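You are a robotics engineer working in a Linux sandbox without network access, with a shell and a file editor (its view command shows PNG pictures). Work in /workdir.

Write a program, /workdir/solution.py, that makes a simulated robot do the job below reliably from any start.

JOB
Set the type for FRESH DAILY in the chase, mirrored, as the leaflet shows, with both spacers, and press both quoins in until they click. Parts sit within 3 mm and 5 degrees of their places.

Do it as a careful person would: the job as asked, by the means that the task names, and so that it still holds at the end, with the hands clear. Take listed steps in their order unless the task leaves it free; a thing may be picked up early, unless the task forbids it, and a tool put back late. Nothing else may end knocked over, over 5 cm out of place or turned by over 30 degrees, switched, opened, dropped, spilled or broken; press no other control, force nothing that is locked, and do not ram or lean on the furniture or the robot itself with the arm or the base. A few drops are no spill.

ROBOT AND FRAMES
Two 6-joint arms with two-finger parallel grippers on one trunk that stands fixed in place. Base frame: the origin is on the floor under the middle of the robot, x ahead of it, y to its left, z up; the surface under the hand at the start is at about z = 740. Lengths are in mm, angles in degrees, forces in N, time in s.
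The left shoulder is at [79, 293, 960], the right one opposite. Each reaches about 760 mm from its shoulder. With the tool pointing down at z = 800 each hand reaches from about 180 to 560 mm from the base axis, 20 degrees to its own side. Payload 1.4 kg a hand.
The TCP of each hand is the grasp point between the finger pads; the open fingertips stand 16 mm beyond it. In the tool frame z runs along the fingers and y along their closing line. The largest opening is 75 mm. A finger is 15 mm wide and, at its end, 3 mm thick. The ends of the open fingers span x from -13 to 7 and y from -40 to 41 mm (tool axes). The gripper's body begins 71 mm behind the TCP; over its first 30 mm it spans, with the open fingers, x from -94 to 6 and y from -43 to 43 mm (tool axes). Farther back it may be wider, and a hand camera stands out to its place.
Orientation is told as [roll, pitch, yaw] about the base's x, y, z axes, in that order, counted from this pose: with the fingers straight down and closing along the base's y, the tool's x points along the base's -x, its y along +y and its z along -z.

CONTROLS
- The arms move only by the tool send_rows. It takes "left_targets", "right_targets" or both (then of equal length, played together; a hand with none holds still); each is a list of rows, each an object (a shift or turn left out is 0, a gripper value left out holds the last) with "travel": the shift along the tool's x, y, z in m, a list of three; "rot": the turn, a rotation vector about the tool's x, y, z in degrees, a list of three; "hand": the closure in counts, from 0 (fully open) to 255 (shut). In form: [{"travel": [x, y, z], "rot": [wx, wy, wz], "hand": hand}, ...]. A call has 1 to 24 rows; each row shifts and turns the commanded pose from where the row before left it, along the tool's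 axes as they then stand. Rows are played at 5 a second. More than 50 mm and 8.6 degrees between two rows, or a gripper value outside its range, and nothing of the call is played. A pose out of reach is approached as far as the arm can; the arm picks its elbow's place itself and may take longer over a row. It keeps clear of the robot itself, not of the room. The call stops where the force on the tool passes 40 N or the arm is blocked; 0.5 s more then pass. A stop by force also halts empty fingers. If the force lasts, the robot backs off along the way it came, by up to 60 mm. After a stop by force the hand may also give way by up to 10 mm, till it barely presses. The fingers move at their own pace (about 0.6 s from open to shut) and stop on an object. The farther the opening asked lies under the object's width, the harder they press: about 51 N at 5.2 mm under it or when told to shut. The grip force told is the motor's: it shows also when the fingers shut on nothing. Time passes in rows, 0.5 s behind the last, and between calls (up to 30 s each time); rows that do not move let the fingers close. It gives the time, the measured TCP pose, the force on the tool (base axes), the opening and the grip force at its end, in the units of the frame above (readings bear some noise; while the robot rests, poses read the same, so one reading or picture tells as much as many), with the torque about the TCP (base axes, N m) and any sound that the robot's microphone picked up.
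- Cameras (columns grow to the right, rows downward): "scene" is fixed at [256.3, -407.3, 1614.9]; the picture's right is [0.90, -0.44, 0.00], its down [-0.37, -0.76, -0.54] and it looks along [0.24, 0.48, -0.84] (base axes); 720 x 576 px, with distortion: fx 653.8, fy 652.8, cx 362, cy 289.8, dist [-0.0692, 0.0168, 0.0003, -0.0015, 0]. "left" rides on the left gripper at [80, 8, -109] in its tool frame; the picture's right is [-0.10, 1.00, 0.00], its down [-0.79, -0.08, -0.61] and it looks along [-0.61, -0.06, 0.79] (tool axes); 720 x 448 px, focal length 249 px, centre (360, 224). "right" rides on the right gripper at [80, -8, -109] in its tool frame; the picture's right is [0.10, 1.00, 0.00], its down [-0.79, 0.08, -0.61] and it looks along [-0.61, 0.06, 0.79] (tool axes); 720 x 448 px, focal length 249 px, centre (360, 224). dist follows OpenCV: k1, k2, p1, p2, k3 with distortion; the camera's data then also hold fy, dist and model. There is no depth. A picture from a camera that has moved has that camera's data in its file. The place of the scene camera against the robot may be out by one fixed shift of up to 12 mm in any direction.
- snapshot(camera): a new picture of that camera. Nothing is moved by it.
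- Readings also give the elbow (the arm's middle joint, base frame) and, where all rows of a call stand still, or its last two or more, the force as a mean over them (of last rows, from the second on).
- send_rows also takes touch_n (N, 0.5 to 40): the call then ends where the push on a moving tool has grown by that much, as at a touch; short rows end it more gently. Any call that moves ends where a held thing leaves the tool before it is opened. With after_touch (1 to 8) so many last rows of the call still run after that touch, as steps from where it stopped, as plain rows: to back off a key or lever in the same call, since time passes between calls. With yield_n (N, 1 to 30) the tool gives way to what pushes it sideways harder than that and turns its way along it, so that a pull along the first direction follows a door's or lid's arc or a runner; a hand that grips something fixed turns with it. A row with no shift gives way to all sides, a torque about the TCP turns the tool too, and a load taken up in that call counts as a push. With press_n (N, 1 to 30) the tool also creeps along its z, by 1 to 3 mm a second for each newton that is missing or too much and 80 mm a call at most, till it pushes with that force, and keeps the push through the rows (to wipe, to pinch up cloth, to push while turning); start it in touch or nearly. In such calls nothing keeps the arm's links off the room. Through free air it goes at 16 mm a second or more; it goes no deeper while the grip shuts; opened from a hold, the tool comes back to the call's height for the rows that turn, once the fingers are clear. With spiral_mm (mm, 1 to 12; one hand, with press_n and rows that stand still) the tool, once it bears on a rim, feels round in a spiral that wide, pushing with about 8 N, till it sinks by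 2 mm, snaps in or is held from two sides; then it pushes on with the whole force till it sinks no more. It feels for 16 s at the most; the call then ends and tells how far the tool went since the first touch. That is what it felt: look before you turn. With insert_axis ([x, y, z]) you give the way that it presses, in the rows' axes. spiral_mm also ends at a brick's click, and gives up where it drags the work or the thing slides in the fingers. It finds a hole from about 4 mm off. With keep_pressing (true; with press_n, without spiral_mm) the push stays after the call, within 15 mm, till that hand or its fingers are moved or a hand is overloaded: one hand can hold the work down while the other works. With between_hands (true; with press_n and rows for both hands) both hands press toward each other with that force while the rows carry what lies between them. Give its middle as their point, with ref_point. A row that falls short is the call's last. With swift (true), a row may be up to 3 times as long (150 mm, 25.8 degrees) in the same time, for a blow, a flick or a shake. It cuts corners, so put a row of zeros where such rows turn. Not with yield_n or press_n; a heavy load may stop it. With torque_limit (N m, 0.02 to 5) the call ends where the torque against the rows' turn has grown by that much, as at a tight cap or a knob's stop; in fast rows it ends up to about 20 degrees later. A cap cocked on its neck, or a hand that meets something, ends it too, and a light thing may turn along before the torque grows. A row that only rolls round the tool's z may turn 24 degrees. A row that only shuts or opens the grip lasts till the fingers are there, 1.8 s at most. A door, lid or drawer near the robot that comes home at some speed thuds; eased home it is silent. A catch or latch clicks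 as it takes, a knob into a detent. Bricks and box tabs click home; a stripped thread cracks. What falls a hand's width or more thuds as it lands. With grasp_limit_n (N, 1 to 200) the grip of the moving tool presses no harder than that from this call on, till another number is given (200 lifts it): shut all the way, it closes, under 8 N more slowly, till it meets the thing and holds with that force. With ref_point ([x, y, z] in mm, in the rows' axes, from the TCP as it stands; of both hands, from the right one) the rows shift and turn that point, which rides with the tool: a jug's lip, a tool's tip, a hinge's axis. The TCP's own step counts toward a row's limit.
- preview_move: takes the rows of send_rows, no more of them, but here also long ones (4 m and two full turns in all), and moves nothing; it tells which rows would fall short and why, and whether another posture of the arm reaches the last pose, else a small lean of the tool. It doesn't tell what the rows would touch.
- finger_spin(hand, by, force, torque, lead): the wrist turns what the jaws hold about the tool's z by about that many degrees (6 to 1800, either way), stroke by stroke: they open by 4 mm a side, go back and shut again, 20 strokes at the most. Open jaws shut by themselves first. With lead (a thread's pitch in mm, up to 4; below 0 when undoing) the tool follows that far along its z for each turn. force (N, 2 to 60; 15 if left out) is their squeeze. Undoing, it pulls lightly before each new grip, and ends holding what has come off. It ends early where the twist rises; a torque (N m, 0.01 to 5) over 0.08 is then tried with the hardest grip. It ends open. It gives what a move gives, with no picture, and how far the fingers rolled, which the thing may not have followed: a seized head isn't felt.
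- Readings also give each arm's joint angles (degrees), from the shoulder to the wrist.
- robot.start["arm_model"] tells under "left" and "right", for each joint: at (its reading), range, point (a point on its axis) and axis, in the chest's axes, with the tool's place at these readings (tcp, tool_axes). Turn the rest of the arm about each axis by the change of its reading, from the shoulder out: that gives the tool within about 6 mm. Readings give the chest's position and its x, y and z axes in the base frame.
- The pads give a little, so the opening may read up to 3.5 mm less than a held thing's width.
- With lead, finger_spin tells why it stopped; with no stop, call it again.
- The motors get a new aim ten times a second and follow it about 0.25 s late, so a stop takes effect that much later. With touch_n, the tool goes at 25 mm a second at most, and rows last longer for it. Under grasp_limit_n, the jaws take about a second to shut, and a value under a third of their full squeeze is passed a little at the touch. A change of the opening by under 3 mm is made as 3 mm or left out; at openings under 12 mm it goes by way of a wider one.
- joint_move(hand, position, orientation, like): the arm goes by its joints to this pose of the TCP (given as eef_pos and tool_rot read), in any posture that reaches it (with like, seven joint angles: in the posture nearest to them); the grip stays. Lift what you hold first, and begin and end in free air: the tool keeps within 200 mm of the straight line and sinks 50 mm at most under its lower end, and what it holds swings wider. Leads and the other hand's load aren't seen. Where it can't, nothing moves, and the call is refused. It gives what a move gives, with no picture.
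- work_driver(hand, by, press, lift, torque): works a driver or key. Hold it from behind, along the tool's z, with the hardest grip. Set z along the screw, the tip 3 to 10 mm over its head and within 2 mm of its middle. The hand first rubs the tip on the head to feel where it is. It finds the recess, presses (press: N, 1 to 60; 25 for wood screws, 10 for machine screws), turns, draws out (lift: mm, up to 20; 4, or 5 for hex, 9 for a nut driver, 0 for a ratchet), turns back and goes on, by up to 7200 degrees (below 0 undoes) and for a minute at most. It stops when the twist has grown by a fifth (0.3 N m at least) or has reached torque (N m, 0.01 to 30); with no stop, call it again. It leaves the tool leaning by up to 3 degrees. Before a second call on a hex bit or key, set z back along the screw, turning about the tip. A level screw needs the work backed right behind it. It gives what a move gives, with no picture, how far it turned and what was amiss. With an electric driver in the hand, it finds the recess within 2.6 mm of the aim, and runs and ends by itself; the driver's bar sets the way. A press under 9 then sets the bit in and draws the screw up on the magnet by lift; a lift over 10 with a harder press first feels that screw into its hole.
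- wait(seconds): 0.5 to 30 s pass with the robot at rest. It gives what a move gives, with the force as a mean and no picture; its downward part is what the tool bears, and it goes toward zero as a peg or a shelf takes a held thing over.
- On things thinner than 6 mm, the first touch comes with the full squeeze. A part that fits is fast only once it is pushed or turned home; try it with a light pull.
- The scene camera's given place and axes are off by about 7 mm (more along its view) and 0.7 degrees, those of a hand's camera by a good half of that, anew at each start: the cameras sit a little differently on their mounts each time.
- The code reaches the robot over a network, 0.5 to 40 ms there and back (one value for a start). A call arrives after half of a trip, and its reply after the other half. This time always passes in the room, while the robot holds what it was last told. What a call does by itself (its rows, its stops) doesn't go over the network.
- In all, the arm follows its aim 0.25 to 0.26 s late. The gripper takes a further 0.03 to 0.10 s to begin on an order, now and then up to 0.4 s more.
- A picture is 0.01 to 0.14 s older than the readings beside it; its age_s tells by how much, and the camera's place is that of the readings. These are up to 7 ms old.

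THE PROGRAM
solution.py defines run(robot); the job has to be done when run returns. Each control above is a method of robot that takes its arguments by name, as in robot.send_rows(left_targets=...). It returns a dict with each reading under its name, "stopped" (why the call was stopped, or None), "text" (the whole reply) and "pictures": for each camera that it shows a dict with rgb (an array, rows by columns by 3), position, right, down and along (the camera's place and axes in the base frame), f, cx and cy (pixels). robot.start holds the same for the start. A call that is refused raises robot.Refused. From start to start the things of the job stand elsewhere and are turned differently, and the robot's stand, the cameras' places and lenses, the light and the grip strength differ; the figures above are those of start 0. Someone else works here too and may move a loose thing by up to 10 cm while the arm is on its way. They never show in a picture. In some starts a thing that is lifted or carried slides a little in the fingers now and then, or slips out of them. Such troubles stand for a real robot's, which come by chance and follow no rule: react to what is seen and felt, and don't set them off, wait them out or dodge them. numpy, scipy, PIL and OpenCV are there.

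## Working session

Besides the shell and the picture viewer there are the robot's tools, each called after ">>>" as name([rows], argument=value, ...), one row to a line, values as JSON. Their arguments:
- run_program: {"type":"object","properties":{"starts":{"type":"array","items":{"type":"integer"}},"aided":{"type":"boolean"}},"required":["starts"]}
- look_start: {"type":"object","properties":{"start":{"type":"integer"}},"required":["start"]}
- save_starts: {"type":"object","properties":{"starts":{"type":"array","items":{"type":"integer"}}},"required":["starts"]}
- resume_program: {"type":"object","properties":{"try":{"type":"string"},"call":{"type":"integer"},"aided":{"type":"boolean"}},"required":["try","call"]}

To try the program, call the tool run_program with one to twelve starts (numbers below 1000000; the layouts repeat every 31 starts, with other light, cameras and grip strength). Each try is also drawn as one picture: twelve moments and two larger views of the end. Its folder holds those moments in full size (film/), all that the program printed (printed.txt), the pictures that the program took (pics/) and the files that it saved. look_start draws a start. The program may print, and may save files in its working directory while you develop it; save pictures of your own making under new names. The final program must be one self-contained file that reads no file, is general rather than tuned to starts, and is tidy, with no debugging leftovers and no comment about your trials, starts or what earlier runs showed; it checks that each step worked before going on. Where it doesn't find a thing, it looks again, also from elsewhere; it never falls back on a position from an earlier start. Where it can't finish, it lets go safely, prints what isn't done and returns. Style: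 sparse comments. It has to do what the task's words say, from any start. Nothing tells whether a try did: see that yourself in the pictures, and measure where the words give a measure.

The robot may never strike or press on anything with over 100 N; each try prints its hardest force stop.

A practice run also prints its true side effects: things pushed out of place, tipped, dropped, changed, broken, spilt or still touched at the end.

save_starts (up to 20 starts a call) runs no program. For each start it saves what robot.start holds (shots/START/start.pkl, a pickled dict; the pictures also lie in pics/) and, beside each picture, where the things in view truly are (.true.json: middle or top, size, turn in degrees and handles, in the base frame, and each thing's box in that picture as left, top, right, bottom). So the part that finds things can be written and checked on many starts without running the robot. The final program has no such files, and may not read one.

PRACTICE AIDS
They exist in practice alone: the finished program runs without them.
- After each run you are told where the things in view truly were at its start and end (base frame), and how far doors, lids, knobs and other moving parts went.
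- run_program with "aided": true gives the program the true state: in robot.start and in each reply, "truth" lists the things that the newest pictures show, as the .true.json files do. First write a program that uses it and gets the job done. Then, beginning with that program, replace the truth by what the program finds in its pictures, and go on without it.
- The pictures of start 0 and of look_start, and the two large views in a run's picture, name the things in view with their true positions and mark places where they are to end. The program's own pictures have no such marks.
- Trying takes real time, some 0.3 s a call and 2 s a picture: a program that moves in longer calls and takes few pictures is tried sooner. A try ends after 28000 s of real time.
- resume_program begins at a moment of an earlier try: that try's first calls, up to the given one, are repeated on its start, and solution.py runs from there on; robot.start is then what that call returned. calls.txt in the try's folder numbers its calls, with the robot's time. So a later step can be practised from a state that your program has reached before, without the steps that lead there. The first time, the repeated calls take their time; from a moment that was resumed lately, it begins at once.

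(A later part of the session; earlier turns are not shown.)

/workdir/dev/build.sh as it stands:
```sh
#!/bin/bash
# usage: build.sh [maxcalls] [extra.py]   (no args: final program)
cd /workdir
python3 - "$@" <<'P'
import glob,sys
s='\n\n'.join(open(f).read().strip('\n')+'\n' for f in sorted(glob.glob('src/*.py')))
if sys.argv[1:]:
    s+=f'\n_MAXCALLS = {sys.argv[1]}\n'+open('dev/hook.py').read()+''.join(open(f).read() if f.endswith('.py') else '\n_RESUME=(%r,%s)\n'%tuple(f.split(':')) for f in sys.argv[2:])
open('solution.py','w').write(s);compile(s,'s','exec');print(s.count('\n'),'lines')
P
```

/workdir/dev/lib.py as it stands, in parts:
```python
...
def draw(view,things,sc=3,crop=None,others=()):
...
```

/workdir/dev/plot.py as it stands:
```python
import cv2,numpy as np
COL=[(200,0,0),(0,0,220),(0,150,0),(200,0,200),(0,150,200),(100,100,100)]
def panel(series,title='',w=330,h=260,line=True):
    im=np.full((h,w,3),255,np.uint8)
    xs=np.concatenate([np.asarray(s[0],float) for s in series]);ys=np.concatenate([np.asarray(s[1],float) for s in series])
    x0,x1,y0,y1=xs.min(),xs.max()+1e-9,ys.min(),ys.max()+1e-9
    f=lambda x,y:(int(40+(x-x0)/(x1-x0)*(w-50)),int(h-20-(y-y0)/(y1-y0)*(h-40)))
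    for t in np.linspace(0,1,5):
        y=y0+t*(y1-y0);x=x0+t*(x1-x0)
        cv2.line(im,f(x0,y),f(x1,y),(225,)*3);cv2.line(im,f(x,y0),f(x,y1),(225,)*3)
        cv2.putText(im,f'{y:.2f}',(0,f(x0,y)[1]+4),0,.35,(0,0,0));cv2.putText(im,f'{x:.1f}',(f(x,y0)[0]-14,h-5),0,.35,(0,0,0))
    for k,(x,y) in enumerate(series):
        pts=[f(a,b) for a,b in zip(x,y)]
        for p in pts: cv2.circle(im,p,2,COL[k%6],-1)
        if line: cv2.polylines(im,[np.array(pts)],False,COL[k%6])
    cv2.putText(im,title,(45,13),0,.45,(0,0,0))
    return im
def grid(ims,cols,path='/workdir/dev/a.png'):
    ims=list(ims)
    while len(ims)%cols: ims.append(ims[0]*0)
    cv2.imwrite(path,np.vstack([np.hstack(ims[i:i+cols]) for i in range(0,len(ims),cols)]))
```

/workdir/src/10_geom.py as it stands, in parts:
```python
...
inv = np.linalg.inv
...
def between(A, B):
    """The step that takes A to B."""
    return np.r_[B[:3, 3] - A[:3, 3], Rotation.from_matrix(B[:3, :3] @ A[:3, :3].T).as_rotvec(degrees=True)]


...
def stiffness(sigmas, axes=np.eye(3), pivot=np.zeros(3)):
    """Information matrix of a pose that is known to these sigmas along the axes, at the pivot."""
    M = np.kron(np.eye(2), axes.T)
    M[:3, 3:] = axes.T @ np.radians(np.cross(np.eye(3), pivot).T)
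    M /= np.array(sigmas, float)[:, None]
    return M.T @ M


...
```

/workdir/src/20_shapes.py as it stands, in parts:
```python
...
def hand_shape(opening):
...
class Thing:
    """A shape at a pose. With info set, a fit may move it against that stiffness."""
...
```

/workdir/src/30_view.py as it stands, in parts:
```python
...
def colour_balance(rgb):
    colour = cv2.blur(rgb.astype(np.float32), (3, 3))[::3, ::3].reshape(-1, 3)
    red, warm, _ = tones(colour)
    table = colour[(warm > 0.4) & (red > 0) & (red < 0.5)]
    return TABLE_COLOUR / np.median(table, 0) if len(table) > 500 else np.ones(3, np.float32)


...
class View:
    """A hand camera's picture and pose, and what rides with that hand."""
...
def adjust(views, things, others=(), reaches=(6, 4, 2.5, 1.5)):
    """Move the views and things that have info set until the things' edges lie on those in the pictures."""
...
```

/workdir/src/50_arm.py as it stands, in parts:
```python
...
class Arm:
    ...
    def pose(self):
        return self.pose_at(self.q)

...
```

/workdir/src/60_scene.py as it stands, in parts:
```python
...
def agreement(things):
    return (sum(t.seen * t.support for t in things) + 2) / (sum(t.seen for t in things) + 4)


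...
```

```bash
cd /workdir; python3 - <<'P'
import glob,cv2,numpy as np,json
fs=['runs/036_start144/pics/160_right.png','runs/036_start144/pics/162_right.png']+glob.glob('runs/034_start210/pics/265_*.png')+glob.glob('runs/034_start210/pics/266_*.png')
print(fs)
ims=[cv2.imread(f) for f in fs]
cv2.imwrite('dev/a.png',np.vstack([np.hstack(ims[:2]),np.hstack(ims[2:4])]))
P
cat src/30_view.py
```

```text
['runs/036_start144/pics/160_right.png', 'runs/036_start144/pics/162_right.png']
# ---------------------------------------------------------------- pictures and model fitting

TABLE_COLOUR = np.array([100.0, 60.0, 45.0], np.float32)
CONTRAST = np.array([[0.35, 0.45, 0.2], [0.9, -1.8, 0.9], [0.8, 0, -0.8]], np.float32) / TABLE_COLOUR


def tones(colour):
    """Redness, warmth and brightness of colours that are balanced on the table."""
    r, g, b = np.moveaxis(np.log(np.maximum(colour, 0) + 3), -1, 0)
    return r - 2 * g + b, r - b, g - np.log(63)


def likeness(tone, material):
    red, warm, light = tone
    if material == BARE:
        return ramp(abs(red - 0.25), 0.26, 0.12) * ramp(warm, 0.3, 0.5)
    if material == WOOD:
        return ramp(red, 0.22, -0.02) * ramp(warm, 0.2, 0.6)
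    if material == RED:
        return ramp(red, 0.1, 0.7)
    if material == DARK:
        return ramp(red + warm, 0.85, 0.25) * ramp(light, 0.9, -0.1)
    if material == BRASS:
        return ramp(warm - red, 0, 0.33) * ramp(red + warm, 0.75, 0.35) * ramp(light, -1, 0.4)
    return ramp(light, -0.3, 0.8) * ramp(red + warm, 0.7, 0.25)


def colour_balance(rgb):
    colour = cv2.blur(rgb.astype(np.float32), (3, 3))[::3, ::3].reshape(-1, 3)
    red, warm, _ = tones(colour)
    table = colour[(warm > 0.4) & (red > 0) & (red < 0.5)]
    return TABLE_COLOUR / np.median(table, 0) if len(table) > 500 else np.ones(3, np.float32)


def sample(image, pixels):
    grid = np.ascontiguousarray(pixels, np.float32).reshape(len(pixels), -1, 2)
    values = cv2.remap(image, grid, None, cv2.INTER_LINEAR, borderMode=cv2.BORDER_REPLICATE)
    return values.reshape(pixels.shape[:-1] + image.shape[2:])


def hidden(points, eye, solids, margin):
    """Which points lie behind or within the margin of the convex solids, seen from the eye."""
    result = np.zeros(len(points), bool)
    for planes in solids:
        at_eye = planes[:, :3] @ eye + planes[:, 3] - margin
        at_points = planes[:, :3] @ points.T + planes[:, 3:] - margin
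        near = np.flatnonzero((at_points[at_eye > 0] < 0).all(0))
        if len(near):
            a, b = at_points[:, near], at_eye[:, None]
            crossing = a / (a - b + 1e-9)
            result[near] |= np.where(a > 0, crossing, 0).max(0) < np.where(b > 0, crossing, 1).min(0)
    return result


class View:
    """A hand camera's picture and pose, and what rides with that hand."""

    def __init__(self, picture, balance=None):
        own = colour_balance(picture["rgb"])
        if balance is None:
            balance = own
        elif own[1] < 1.7 * balance[1]:  # any darker, and it was the table's mirror image
            balance = balance * own[1] / balance[1]
        self.image = cv2.GaussianBlur(picture["rgb"] * balance.astype(np.float32), (0, 0), 0.6)
        axes = np.array([picture["right"], picture["down"], picture["along"]]).T
        self._pose = frame(Rotation.from_matrix(axes).as_matrix(), picture["position"])
        self.focal = picture["f"]
        self.centre = np.array([picture["cx"], picture["cy"]]) - 0.5
        self.riders = []
        self.info = None

    @property
    def pose(self):
        return self._pose

    @pose.setter
    def pose(self, pose):
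        for rider in self.riders:
            rider.pose = pose @ inv(self._pose) @ rider.pose
        self._pose = pose

    @property
    def place(self):
        return self.pose[:3, 3]

    def materials(self):
        tone = tones(self.image)
        return np.array([likeness(tone, material) for material in MATERIALS], np.float32)

    def project(self, points):
        local = (points - self.place) @ self.pose[:3, :3]
        return np.clip(local[..., :2] / np.maximum(local[..., 2:], 1e-3), -3, 3) * self.focal + self.centre

    def ground(self, pixels, z):
        """The points at height z that these pixels show."""
        rays = (pixels - self.centre) / self.focal @ self.pose[:3, :2].T + self.pose[:3, 2]
        return self.place + rays * (z - self.place[2]) / np.minimum(rays[..., 2:], -0.05)

    def inside(self, pixels, border=3):
        return ((pixels > border) & (pixels < np.array(self.image.shape[1::-1]) - 1 - border)).all(-1)

    def sees(self, points, things=(), margin=1.0, own=None):
        flat = points.reshape(-1, 3)
        seen = self.inside(self.project(flat))
        for thing in (*self.riders, *things):
            if thing is not own:
                seen[seen] = ~hidden(flat[seen], self.place, thing.solids(), margin)
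        return seen.reshape(points.shape[:-1])

    def shows(self, points, material):
        return likeness(tones(sample(self.image, self.project(points))), material)

    def sharpness(self, point):
        """Pixels to a level millimetre at the point, the worse way."""
        pixels = self.project(point + np.array([[0, 0, 0], [1, 0, 0], [0, 1, 0]]))
        return np.linalg.svd(pixels[1:] - pixels[0], compute_uv=False)[1]


class Outline:
    """The edges of one thing that one view shows."""

    def __init__(self, view, thing, others):
        self.view, self.thing = view, thing
        shape, R = thing.shape, thing.pose[:3, :3]
        points = carry(thing.pose, shape.points)
        facing = np.einsum("nfk,nk->nf", shape.normals, (view.place - points) @ R) > 0
        case = facing @ [1, 2] - 1
        upward = shape.normals @ R[2]
        rows = np.arange(len(points))
        face = np.where(case == 2, upward.argmax(1), case)
        weight = np.where(case < 0, 0, shape.weights[rows, case])
        weight[(case == 2) & (upward.max(1) < 0.7)] = 0
        if thing.kind == "quoin":
            weight[upward[rows, face] < 0.3] *= 0.3  # its upright faces mirror the table
        keep = weight > 0
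        if thing not in view.riders:
            keep[keep] = ~hidden(points[keep], view.place, thing.solids(), -0.3)
            keep[keep] = view.sees(points[keep], filter(self.may_hide, others), own=thing)
        elif thing.kind == "short spacer":
            keep[keep] = view.sees(points[keep], margin=1.2, own=thing)  # it is as dark as the fingers
        points, rows, face, weight = points[keep], rows[keep], face[keep], weight[keep]
        self.points, self.tangents, self.material = shape.points[rows], shape.tangents[rows], shape.material[rows]
        self.crease = case[rows] == 2
        if thing.kind == "quoin" and abs(R[2, 2]) < 0.5:
            self.points = self.points - GLINT * np.outer(self.crease, R[2])
        pixels = view.project(points)
        run = view.project(points + self.tangents @ R.T) - pixels
        normal = unit(run)[:, ::-1] * [1, -1]
        first, second = (((view.project(points + 0.1 * shape.across[rows, f] @ R.T) - pixels) * normal).sum(1) * 10
                         for f in (face, 1 - face))
        self.outward = -np.sign(first)
        narrow = np.where(self.crease, np.minimum(abs(first), abs(second)), abs(first))
        clear = np.where((self.material == RED) | (thing in view.riders), 1, 0.1 + 0.9 * ramp(narrow, 1.5, 4))
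        self.weight = weight * clear * np.minimum(1, norm(run))

    def may_hide(self, other):
        a, b = self.thing.place - self.view.place, other.place - self.view.place
        reach = norm(self.thing.shape.half) / norm(a) + norm(other.shape.half) / norm(b)
        return norm(unit(a) - unit(b)) < 1.1 * reach

    def lay(self):
        """Where the edges should be in the picture, and which way they run."""
        pixels = self.view.project(carry(self.thing.pose, self.points))
        run = unit(self.view.project(carry(self.thing.pose, self.points + 0.1 * self.tangents)) - pixels)
        self.normal = run[:, ::-1] * [1, -1] * self.outward[:, None]
        return pixels, run

    def search(self, reach):
        """Find each edge in the picture within so many pixels of where it should be."""
        pixels, run = self.lay()
        offsets = np.arange(-reach - 2, reach + 2.1, 0.5)
        line = pixels[:, None] + self.normal[:, None] * offsets[:, None]
        profile = sum(sample(self.view.image, line + run[:, None] * along) for along in (-1.5, -0.5, 0.5, 1.5)) / 4
        contrast = profile @ CONTRAST.T
        slope = norm(contrast[:, 4:-2] - contrast[:, 2:-4])
        like = np.zeros(profile.shape[:2])
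        for material in np.unique(self.material):
            like[self.material == material] = likeness(tones(profile[self.material == material]), material)
        light = np.log(contrast[..., 0] + 0.1)
        step = np.where(self.crease[:, None], (light[:, :-8] - light[:, 8:]) * (0.2 + like[:, :-8]),
                        like[:, :-8] - like[:, 8:] + 0.15 * like[:, :-8])
        before, peak, after = slope[:, :-2], slope[:, 1:-1], slope[:, 2:]
        quality = (peak >= before) * (peak > after) * np.sqrt(peak / (contrast[:, 4:-4, 0] + 0.3)) * np.clip(step, 0, 0.7)
        best = np.arange(len(pixels)), np.argmax(quality * np.exp(-(offsets[4:-4] / reach) ** 2), 1)
        before, peak, after = before[best], peak[best], after[best]
        offset = offsets[4:-4][best[1]] + np.clip(0.25 * (after - before) / (2 * peak - before - after + 1e-6), -1, 1)
        self.found = pixels + self.normal * offset[:, None]
        self.trust = ramp(quality[best], 0.02, 0.2)

    def misses(self, points):
        return ((self.view.project(points) - self.found) * self.normal).sum(-1)


def adjust(views, things, others=(), reaches=(6, 4, 2.5, 1.5)):
    """Move the views and things that have info set until the things' edges lie on those in the pictures."""
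    free = [x for x in (*views, *things) if x.info is not None]
    slot = {x: slice(6 * i, 6 * i + 6) for i, x in enumerate(free)}
    priors = {x: x.pose for x in free}
    outlines = []
    for count, reach in enumerate(reaches):
        if count in (0, len(reaches) - 2):
            outlines = [Outline(view, thing, [*things, *others]) for view in views for thing in things]
            outlines = [o for o in outlines if len(o.points)]
        for outline in outlines:
            outline.search(reach)
        for scale in (0.5, 0.3, 0.25) if free else ():
            H, g = np.zeros((6 * len(free),) * 2), np.zeros(6 * len(free))
            for x in free:
                H[slot[x], slot[x]], g[slot[x]] = x.info, x.info @ between(priors[x], x.pose)
            for o in outlines:
                points = carry(o.thing.pose, o.points)
                miss, *nudged = o.misses(points + 0.01 * np.eye(4, 3, -1)[:, None])
                slope = (nudged - miss).T * 100
                weight = o.weight * o.trust / (1 + (miss / (scale * reach)) ** 2) ** 2 / max(1, reach / 3)
                parts = [(slot[x], sign * np.c_[slope, np.radians(np.cross(points - x.place, slope))])
                         for x, sign in ((o.thing, 1), (o.view, -1)) if x in slot]
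                for a, A in parts:
                    g[a] += A.T @ (weight * miss)
                    for b, B in parts:
                        H[a, b] += A.T @ (weight[:, None] * B)
            step = -np.linalg.solve(H, g)
            for x in free:
                x.pose = moved(x.pose, step[slot[x]])
    for thing in things:
        own = [o for o in outlines if o.thing is thing]
        thing.seen = sum(o.weight.sum() for o in own)
        hits = sum(o.weight @ (np.exp(-o.misses(carry(thing.pose, o.points)) ** 2) * (o.trust > 0.15)) for o in own)
        thing.support = hits / max(thing.seen, 1e-6)
    for x in free:
        x.info = None

Traceback (most recent call last):
  File "<stdin>", line 5, in <module>
ValueError: need at least one array to concatenate
```

View /workdir/dev/a.png

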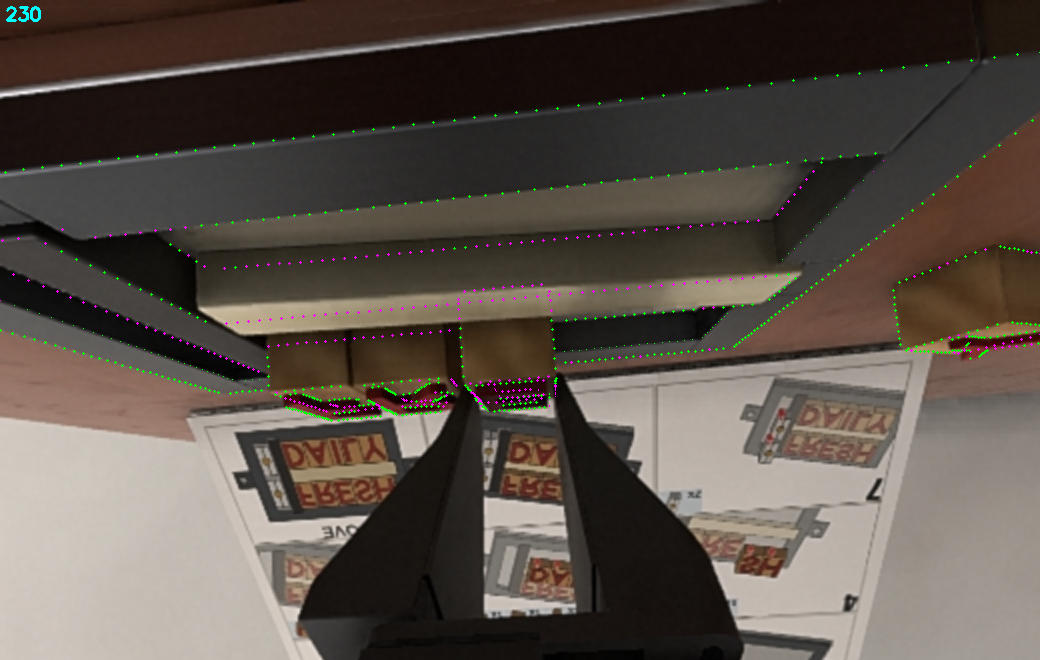

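```bash
cd /workdir && ls runs/034_start210/pics | grep png | sort -n | awk -F_ '$1>255 && $1<275' | tr '\n' ' '; python3 - <<'P'
import glob,cv2,numpy as np,os
run='runs/034_start210'
snaps=[int(l.split()[0]) for l in open(f'{run}/calls.txt') if 'snapshot' in l]
files=[f for f in sorted(glob.glob(f'{run}/pics/*.png'),key=lambda f:int(os.path.basename(f).split('_')[0])) if not os.path.basename(f).startswith('000')]
b=dict(zip(snaps,files)); print(len(snaps),len(files))
fs=['runs/036_start144/pics/160_right.png','runs/036_start144/pics/162_right.png',b[230],b[232]]
print(fs)
ims=[cv2.imread(f) for f in fs]
cv2.imwrite('dev/a.png',np.vstack([np.hstack(ims[:2]),np.hstack(ims[2:4])]))
P
```

```text
257_left.png 259_left.png 261_left.png 263_left.png 267_left.png 270_left.png 272_left.png 274_left.png 93 93
['runs/036_start144/pics/160_right.png', 'runs/036_start144/pics/162_right.png', 'runs/034_start210/pics/261_left.png', 'runs/034_start210/pics/263_left.png']
```

View /workdir/dev/a.png

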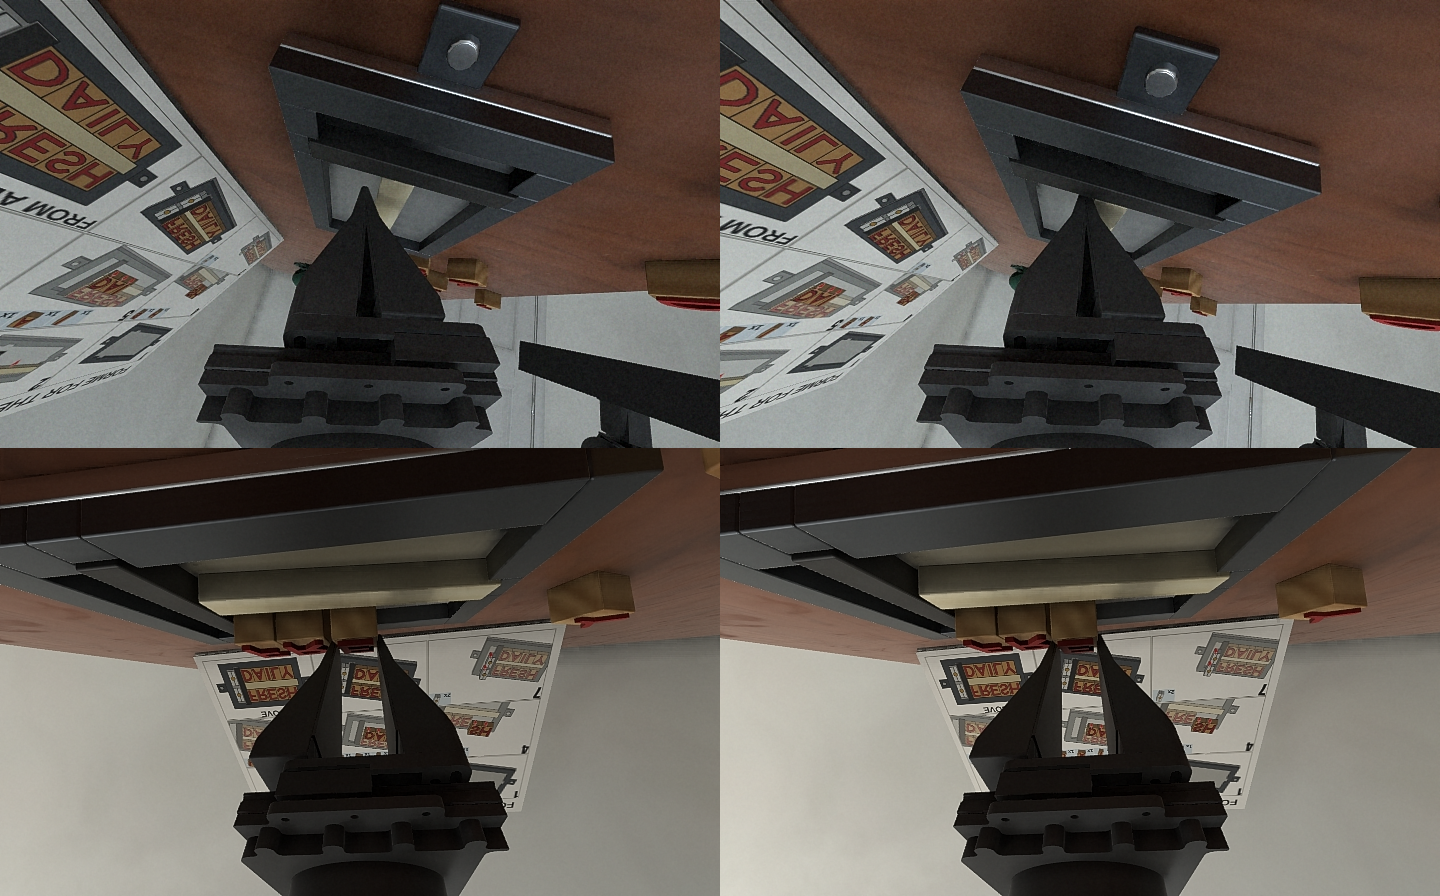

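```bash
cd /workdir && cat > dev/ttrack.py <<'P'
from lib import *
for run,n,f in (('runs/034_start210',230,'263_left'),('runs/036_start144',135,'162_right')):
    V=pickle.load(open(f'{run}/log.pkl','rb'))['V']; l=[x for x in V if x['n']==n][0]
    f0={'263_left':'261_left','162_right':'160_right'}[f]
    out=[]
    for g in (f0,f):
        p=json.load(open(f'{run}/pics/{g}.json'));p['rgb']=cv2.imread(f'{run}/pics/{g}.png')[...,::-1].copy()
        print(run,g,'own',colour_balance(p['rgb']).round(2).tolist(),'arm',l['balance'].round(2).tolist(),p['position'],p['age_s'])
P
python3 dev/ttrack.py
```

```text
runs/034_start210 261_left own [1.9900000095367432, 1.909999966621399, 1.9800000190734863] arm [1.2100000381469727, 1.1200000047683716, 1.149999976158142] [467.2, -15.5, 802.6] 0.041
runs/034_start210 263_left own [1.6399999856948853, 1.5700000524520874, 1.590000033378601] arm [1.2100000381469727, 1.1200000047683716, 1.149999976158142] [470.6, -16.3, 804.6] 0.039
runs/036_start144 160_right own [1.2899999618530273, 1.149999976158142, 1.100000023841858] arm [1.25, 1.1100000143051147, 1.0800000429153442] [624.1, -196.0, 827.1] 0.102
runs/036_start144 162_right own [1.190000057220459, 1.059999942779541, 1.0099999904632568] arm [1.25, 1.1100000143051147, 1.0800000429153442] [628.7, -192.4, 829.5] 0.107
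```

```bash
cd /workdir && grep -n "def picture" -A26 src/50_arm.py; cat > dev/ttrack.py <<'P'
from lib import *
import lib,types
ims=[]
for run,n,f0,f in (('runs/034_start210',230,'261_left','263_left'),('runs/036_start144',135,'160_right','162_right')):
    V=pickle.load(open(f'{run}/log.pkl','rb'))['V']; l=[x for x in V if x['n']==n][0]
    def pic(g):
        p=json.load(open(f'{run}/pics/{g}.json'));p['rgb']=cv2.imread(f'{run}/pics/{g}.png')[...,::-1].copy(); return p
    v0=View(pic(f0),l['balance'])
    for gain in (1,0.85,0.7):
        v=View(pic(f),l['balance']); v.image*=gain; print('moved',between(v0.pose,v.pose))
        v.pose=l['pose']@inv(v0.pose)@v.pose; prior=v.pose; v.riders=[Thing('hand',v.pose@inv(l['mount']),hand_shape(l['opening']))]
        ts=[Thing(k,T) for k,T,*_ in l['things']]; forme=ts[:l['nforme']]
        if gain==1: ims.append(draw(v,forme,1,[0,0,720,448]).copy())
        v.info=stiffness([2.5,2.5,2.5,.6,.6,.6]); adjust([v],forme,ts[l['nforme']:],(7,4,2.5,1.5))
        print(run,gain,round(agreement(forme),2),between(prior,v.pose))
        if gain==1: ims.append(draw(v,forme,1,[0,0,720,448]).copy())
grid(ims,2)
P
python3 dev/ttrack.py
```

```text
79:    def picture(self):
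80-        reply = self.robot.snapshot(camera=self.name)
81-        self.listen(reply)
82-        view = View(reply["pictures"][self.name], self.balance)
83-        view.pose = self.pose @ self.mount
84-        view.riders = [Thing("hand", self.pose, hand_shape(self.opening))]
85-        if self.held:
86-            self.held.pose = self.pose @ self.grip
87-            view.riders.append(self.held)
88-        return view
89-
90-    def locate(self, view, learn=False):
91-        """Take the hand's true pose from a view that has been fitted to the scene."""
92-        true = view.pose @ inv(self.mount)
93-        self.residue = np.eye(4)
94-        if learn:
95-            H = np.c_[self.slopes(self.pose), np.eye(6, 3)]
96-            gain = self.doubt @ H.T @ inv(H @ self.doubt @ H.T + np.diag([4, 4, 2, 1, 1, 1]) ** 2)
97-            self.errors = self.errors + gain @ between(self.pose, true)
98-            self.doubt += np.diag([0.1] * 6 + [0.5] * 3) ** 2 - gain @ H @ self.doubt
99-        self.residue = inv(self.pose) @ true
100-
101-    def play(self, commands, **row):
102-        rows = []
103-        for command in commands:
104-            a, b = forward(self.side, self.command), forward(self.side, command)
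105-            step = between(a, b)
moved [ 3.4  -0.8   2.   -0.34 -0.9  -0.58]
runs/034_start210 1 0.34 [ 3.76  1.57 -0.27 -0.99  0.57  0.9 ]
moved [ 3.4  -0.8   2.   -0.34 -0.9  -0.58]
runs/034_start210 0.85 0.34 [ 3.7   1.28 -0.12 -0.96  0.63  0.96]
moved [ 3.4  -0.8   2.   -0.34 -0.9  -0.58]
runs/034_start210 0.7 0.34 [ 3.73  1.11 -0.1  -0.9   0.65  0.97]
moved [ 4.6   3.6   2.4   0.98 -3.11  0.31]
runs/036_start144 1 0.19 [ 0.57  0.95 -0.9  -0.42 -0.14 -0.4 ]
moved [ 4.6   3.6   2.4   0.98 -3.11  0.31]
runs/036_start144 0.85 0.19 [ 0.61  0.74 -0.96 -0.39 -0.11 -0.43]
moved [ 4.6   3.6   2.4   0.98 -3.11  0.31]
runs/036_start144 0.7 0.19 [ 0.44  2.12 -0.81 -0.39 -0.22 -0.41]
```

View /workdir/dev/a.png

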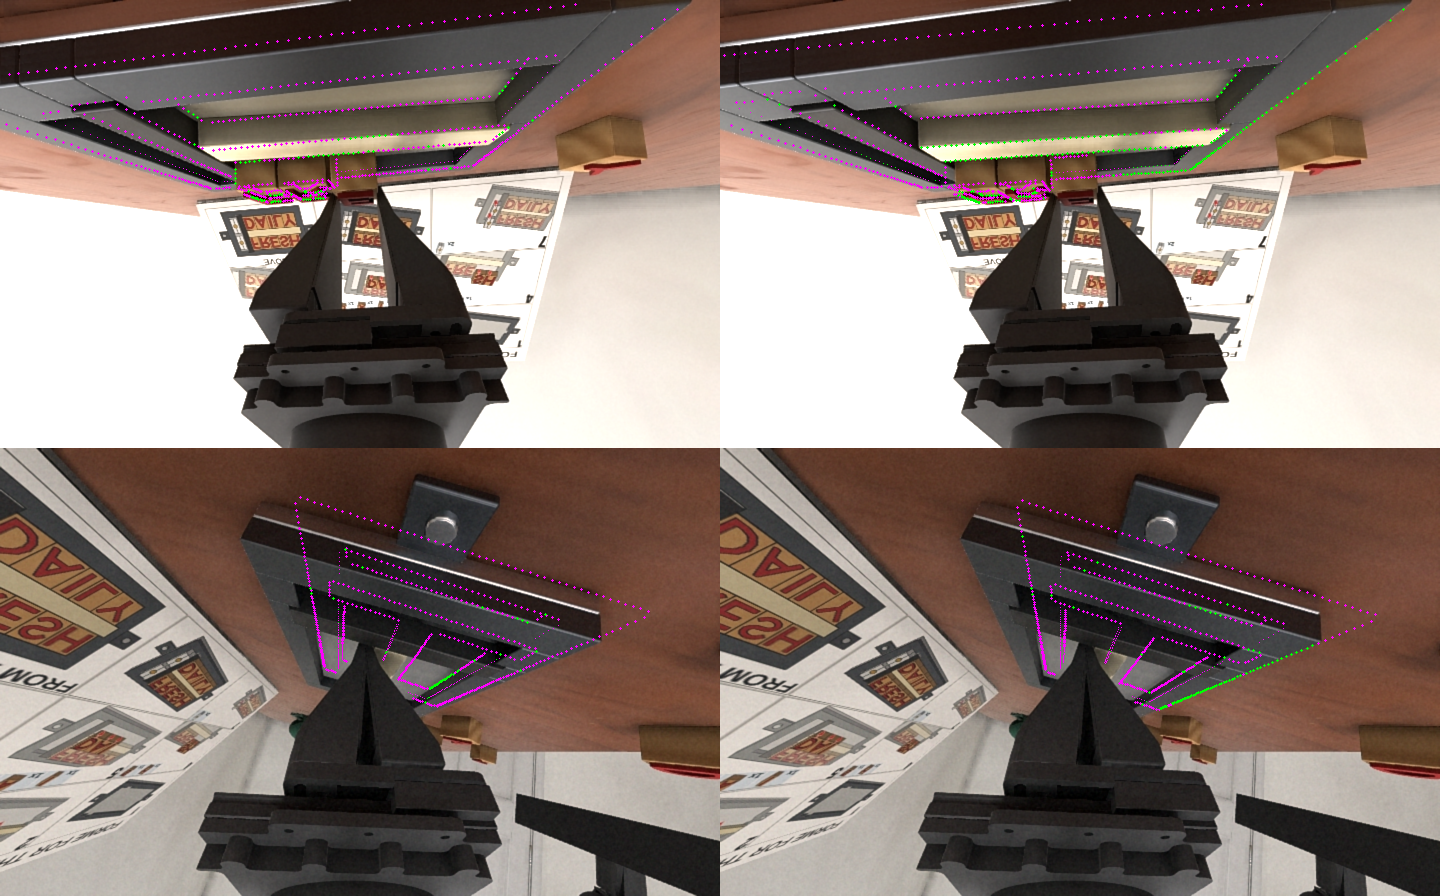

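```bash
cd /workdir && grep -n "def best_shift" -B28 -A32 src/40_find.py | cut -d- -f2- | cut -c1-170
```

```text
def bar_guesses(view, outline, kinds):
    for kind, rest in itertools.product(kinds, RESTS[:1 if "short spacer" in kinds else 3]):
        x, y, height = 2 * abs(rest[:3, :3]) @ SHAPES[kind].half
        z = TABLE + (height if kind == "quoin" else 0.7 * height)
        middle, yaw, length, width = rectangle(view.ground(view.project(outline), z))
        if abs(np.log((length + 2) / max(x, y))) < 0.22 and 0.65 * min(x, y) < width + 2 < 1.3 * min(x, y) + height:
            yield Thing(kind, shift(*middle[:2], TABLE + height / 2) @ turn("z", yaw + 90 * (y > x)) @ rest)


def unexplained(view, outline, things):
    return view.sees(outline, things, 2.5).mean() > 0.7


def find_parts(view, known):
    """The loose parts in a view that are not among the known things."""
    found, covers = [], [carry(t.pose, corners) for t in known if t.kind == "chase" for corners in CHASE_AND_LUGS]
    for material, z, kinds in ((RED, 27, None), (BRIGHT, 15, ("quoin", "long spacer")), (DARK, 9, ("short spacer",))):
        for outline in patches(view, material, TABLE + z, covers if material == DARK else ()):
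            box = rectangle(outline)
            if 18 < box[2] < 165 and box[3] < 45 and unexplained(view, outline, known + found) and lies_on_table(view, known, *box):
                guesses = bar_guesses(view, outline, kinds) if kinds else letter_guesses(view, box[0])
                best = max((fitted(view, guess, known) for guess in guesses), key=lambda t: t.score, default=None)
                if best and best.score > (0.3 if kinds and abs(best.pose[2, 0]) < 0.5 else 0.5):
                    found.append(best)
    return found


155:def best_shift(view, things, others, radius):
    """The shift in pixels that best lays the things' outlines on the picture, their middle and the match."""
    outlines = [o for o in (Outline(view, thing, others) for thing in things) if len(o.points)]
    weight = sum(o.weight @ ~o.crease for o in outlines)
    if weight < 8:
        return np.zeros(2), things[0].place, 0.0
    steps = np.arange(-radius, radius + 1, 2)
    shifts = np.stack(np.meshgrid(steps, steps), -1).reshape(-1, 2)
    total = np.zeros(len(shifts))
    for o in outlines:
        pixels, _ = o.lay()
        for material, sign in itertools.product(np.unique(o.material[~o.crease]), (1, -1)):
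            rows = (o.material == material) & ~o.crease
            total += sign * o.weight[rows] @ sample(view.materials[material], (pixels - 2 * sign * o.normal)[rows, None] + shifts)
    best = np.argmax(total * (1 - 0.15 * (norm(shifts) / radius) ** 2))
    return shifts[best], np.vstack([carry(o.thing.pose, o.points) for o in outlines]).mean(0), total[best] / weight


def find_chase(view):
    guesses = []
    for outline in patches(view, BRIGHT, TABLE + BED):
        middle, yaw, length, width = rectangle(outline)
        if 125 < length < 225 and 65 < width < 140:
            guesses += [Thing("chase", shift(*middle[:2], TABLE) @ turn("z", yaw + half)) for half in (90, -90)]
    for guess in guesses:
        guess.info = stiffness([10, 10, 10, 4, 4, 10])
        adjust([view], [guess], reaches=(12, 8, 5, 3, 2, 1.5))
    return max((g for g in guesses if g.support > 0.5), key=lambda g: g.support, default=None)


@functools.cache
def skin(kind):
    """Points all over a part, their normals and their materials."""
```

```bash
cd /workdir && mkdir -p bak/037 && cp src/*.py bak/037/ && bash dev/build.sh && md5sum solution.py && grep -nE "truth|open\(|pickle|_MAXCALLS|print\(" solution.py
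```

```text
2152 lines
a5bc2c96438a77be7e8c23e2f29f85cb  solution.py
2117:                print(f"Trying again: {mishap}")
2140:                print(f"The {arm.name} hand is not clear: {mishap}")
2144:                print(f"Not done: {slot.kind} is not set")
2146:                print(f"Not done: {slot.kind} is off its place")
2148:            print("Not done: the quoins have not both clicked")
```

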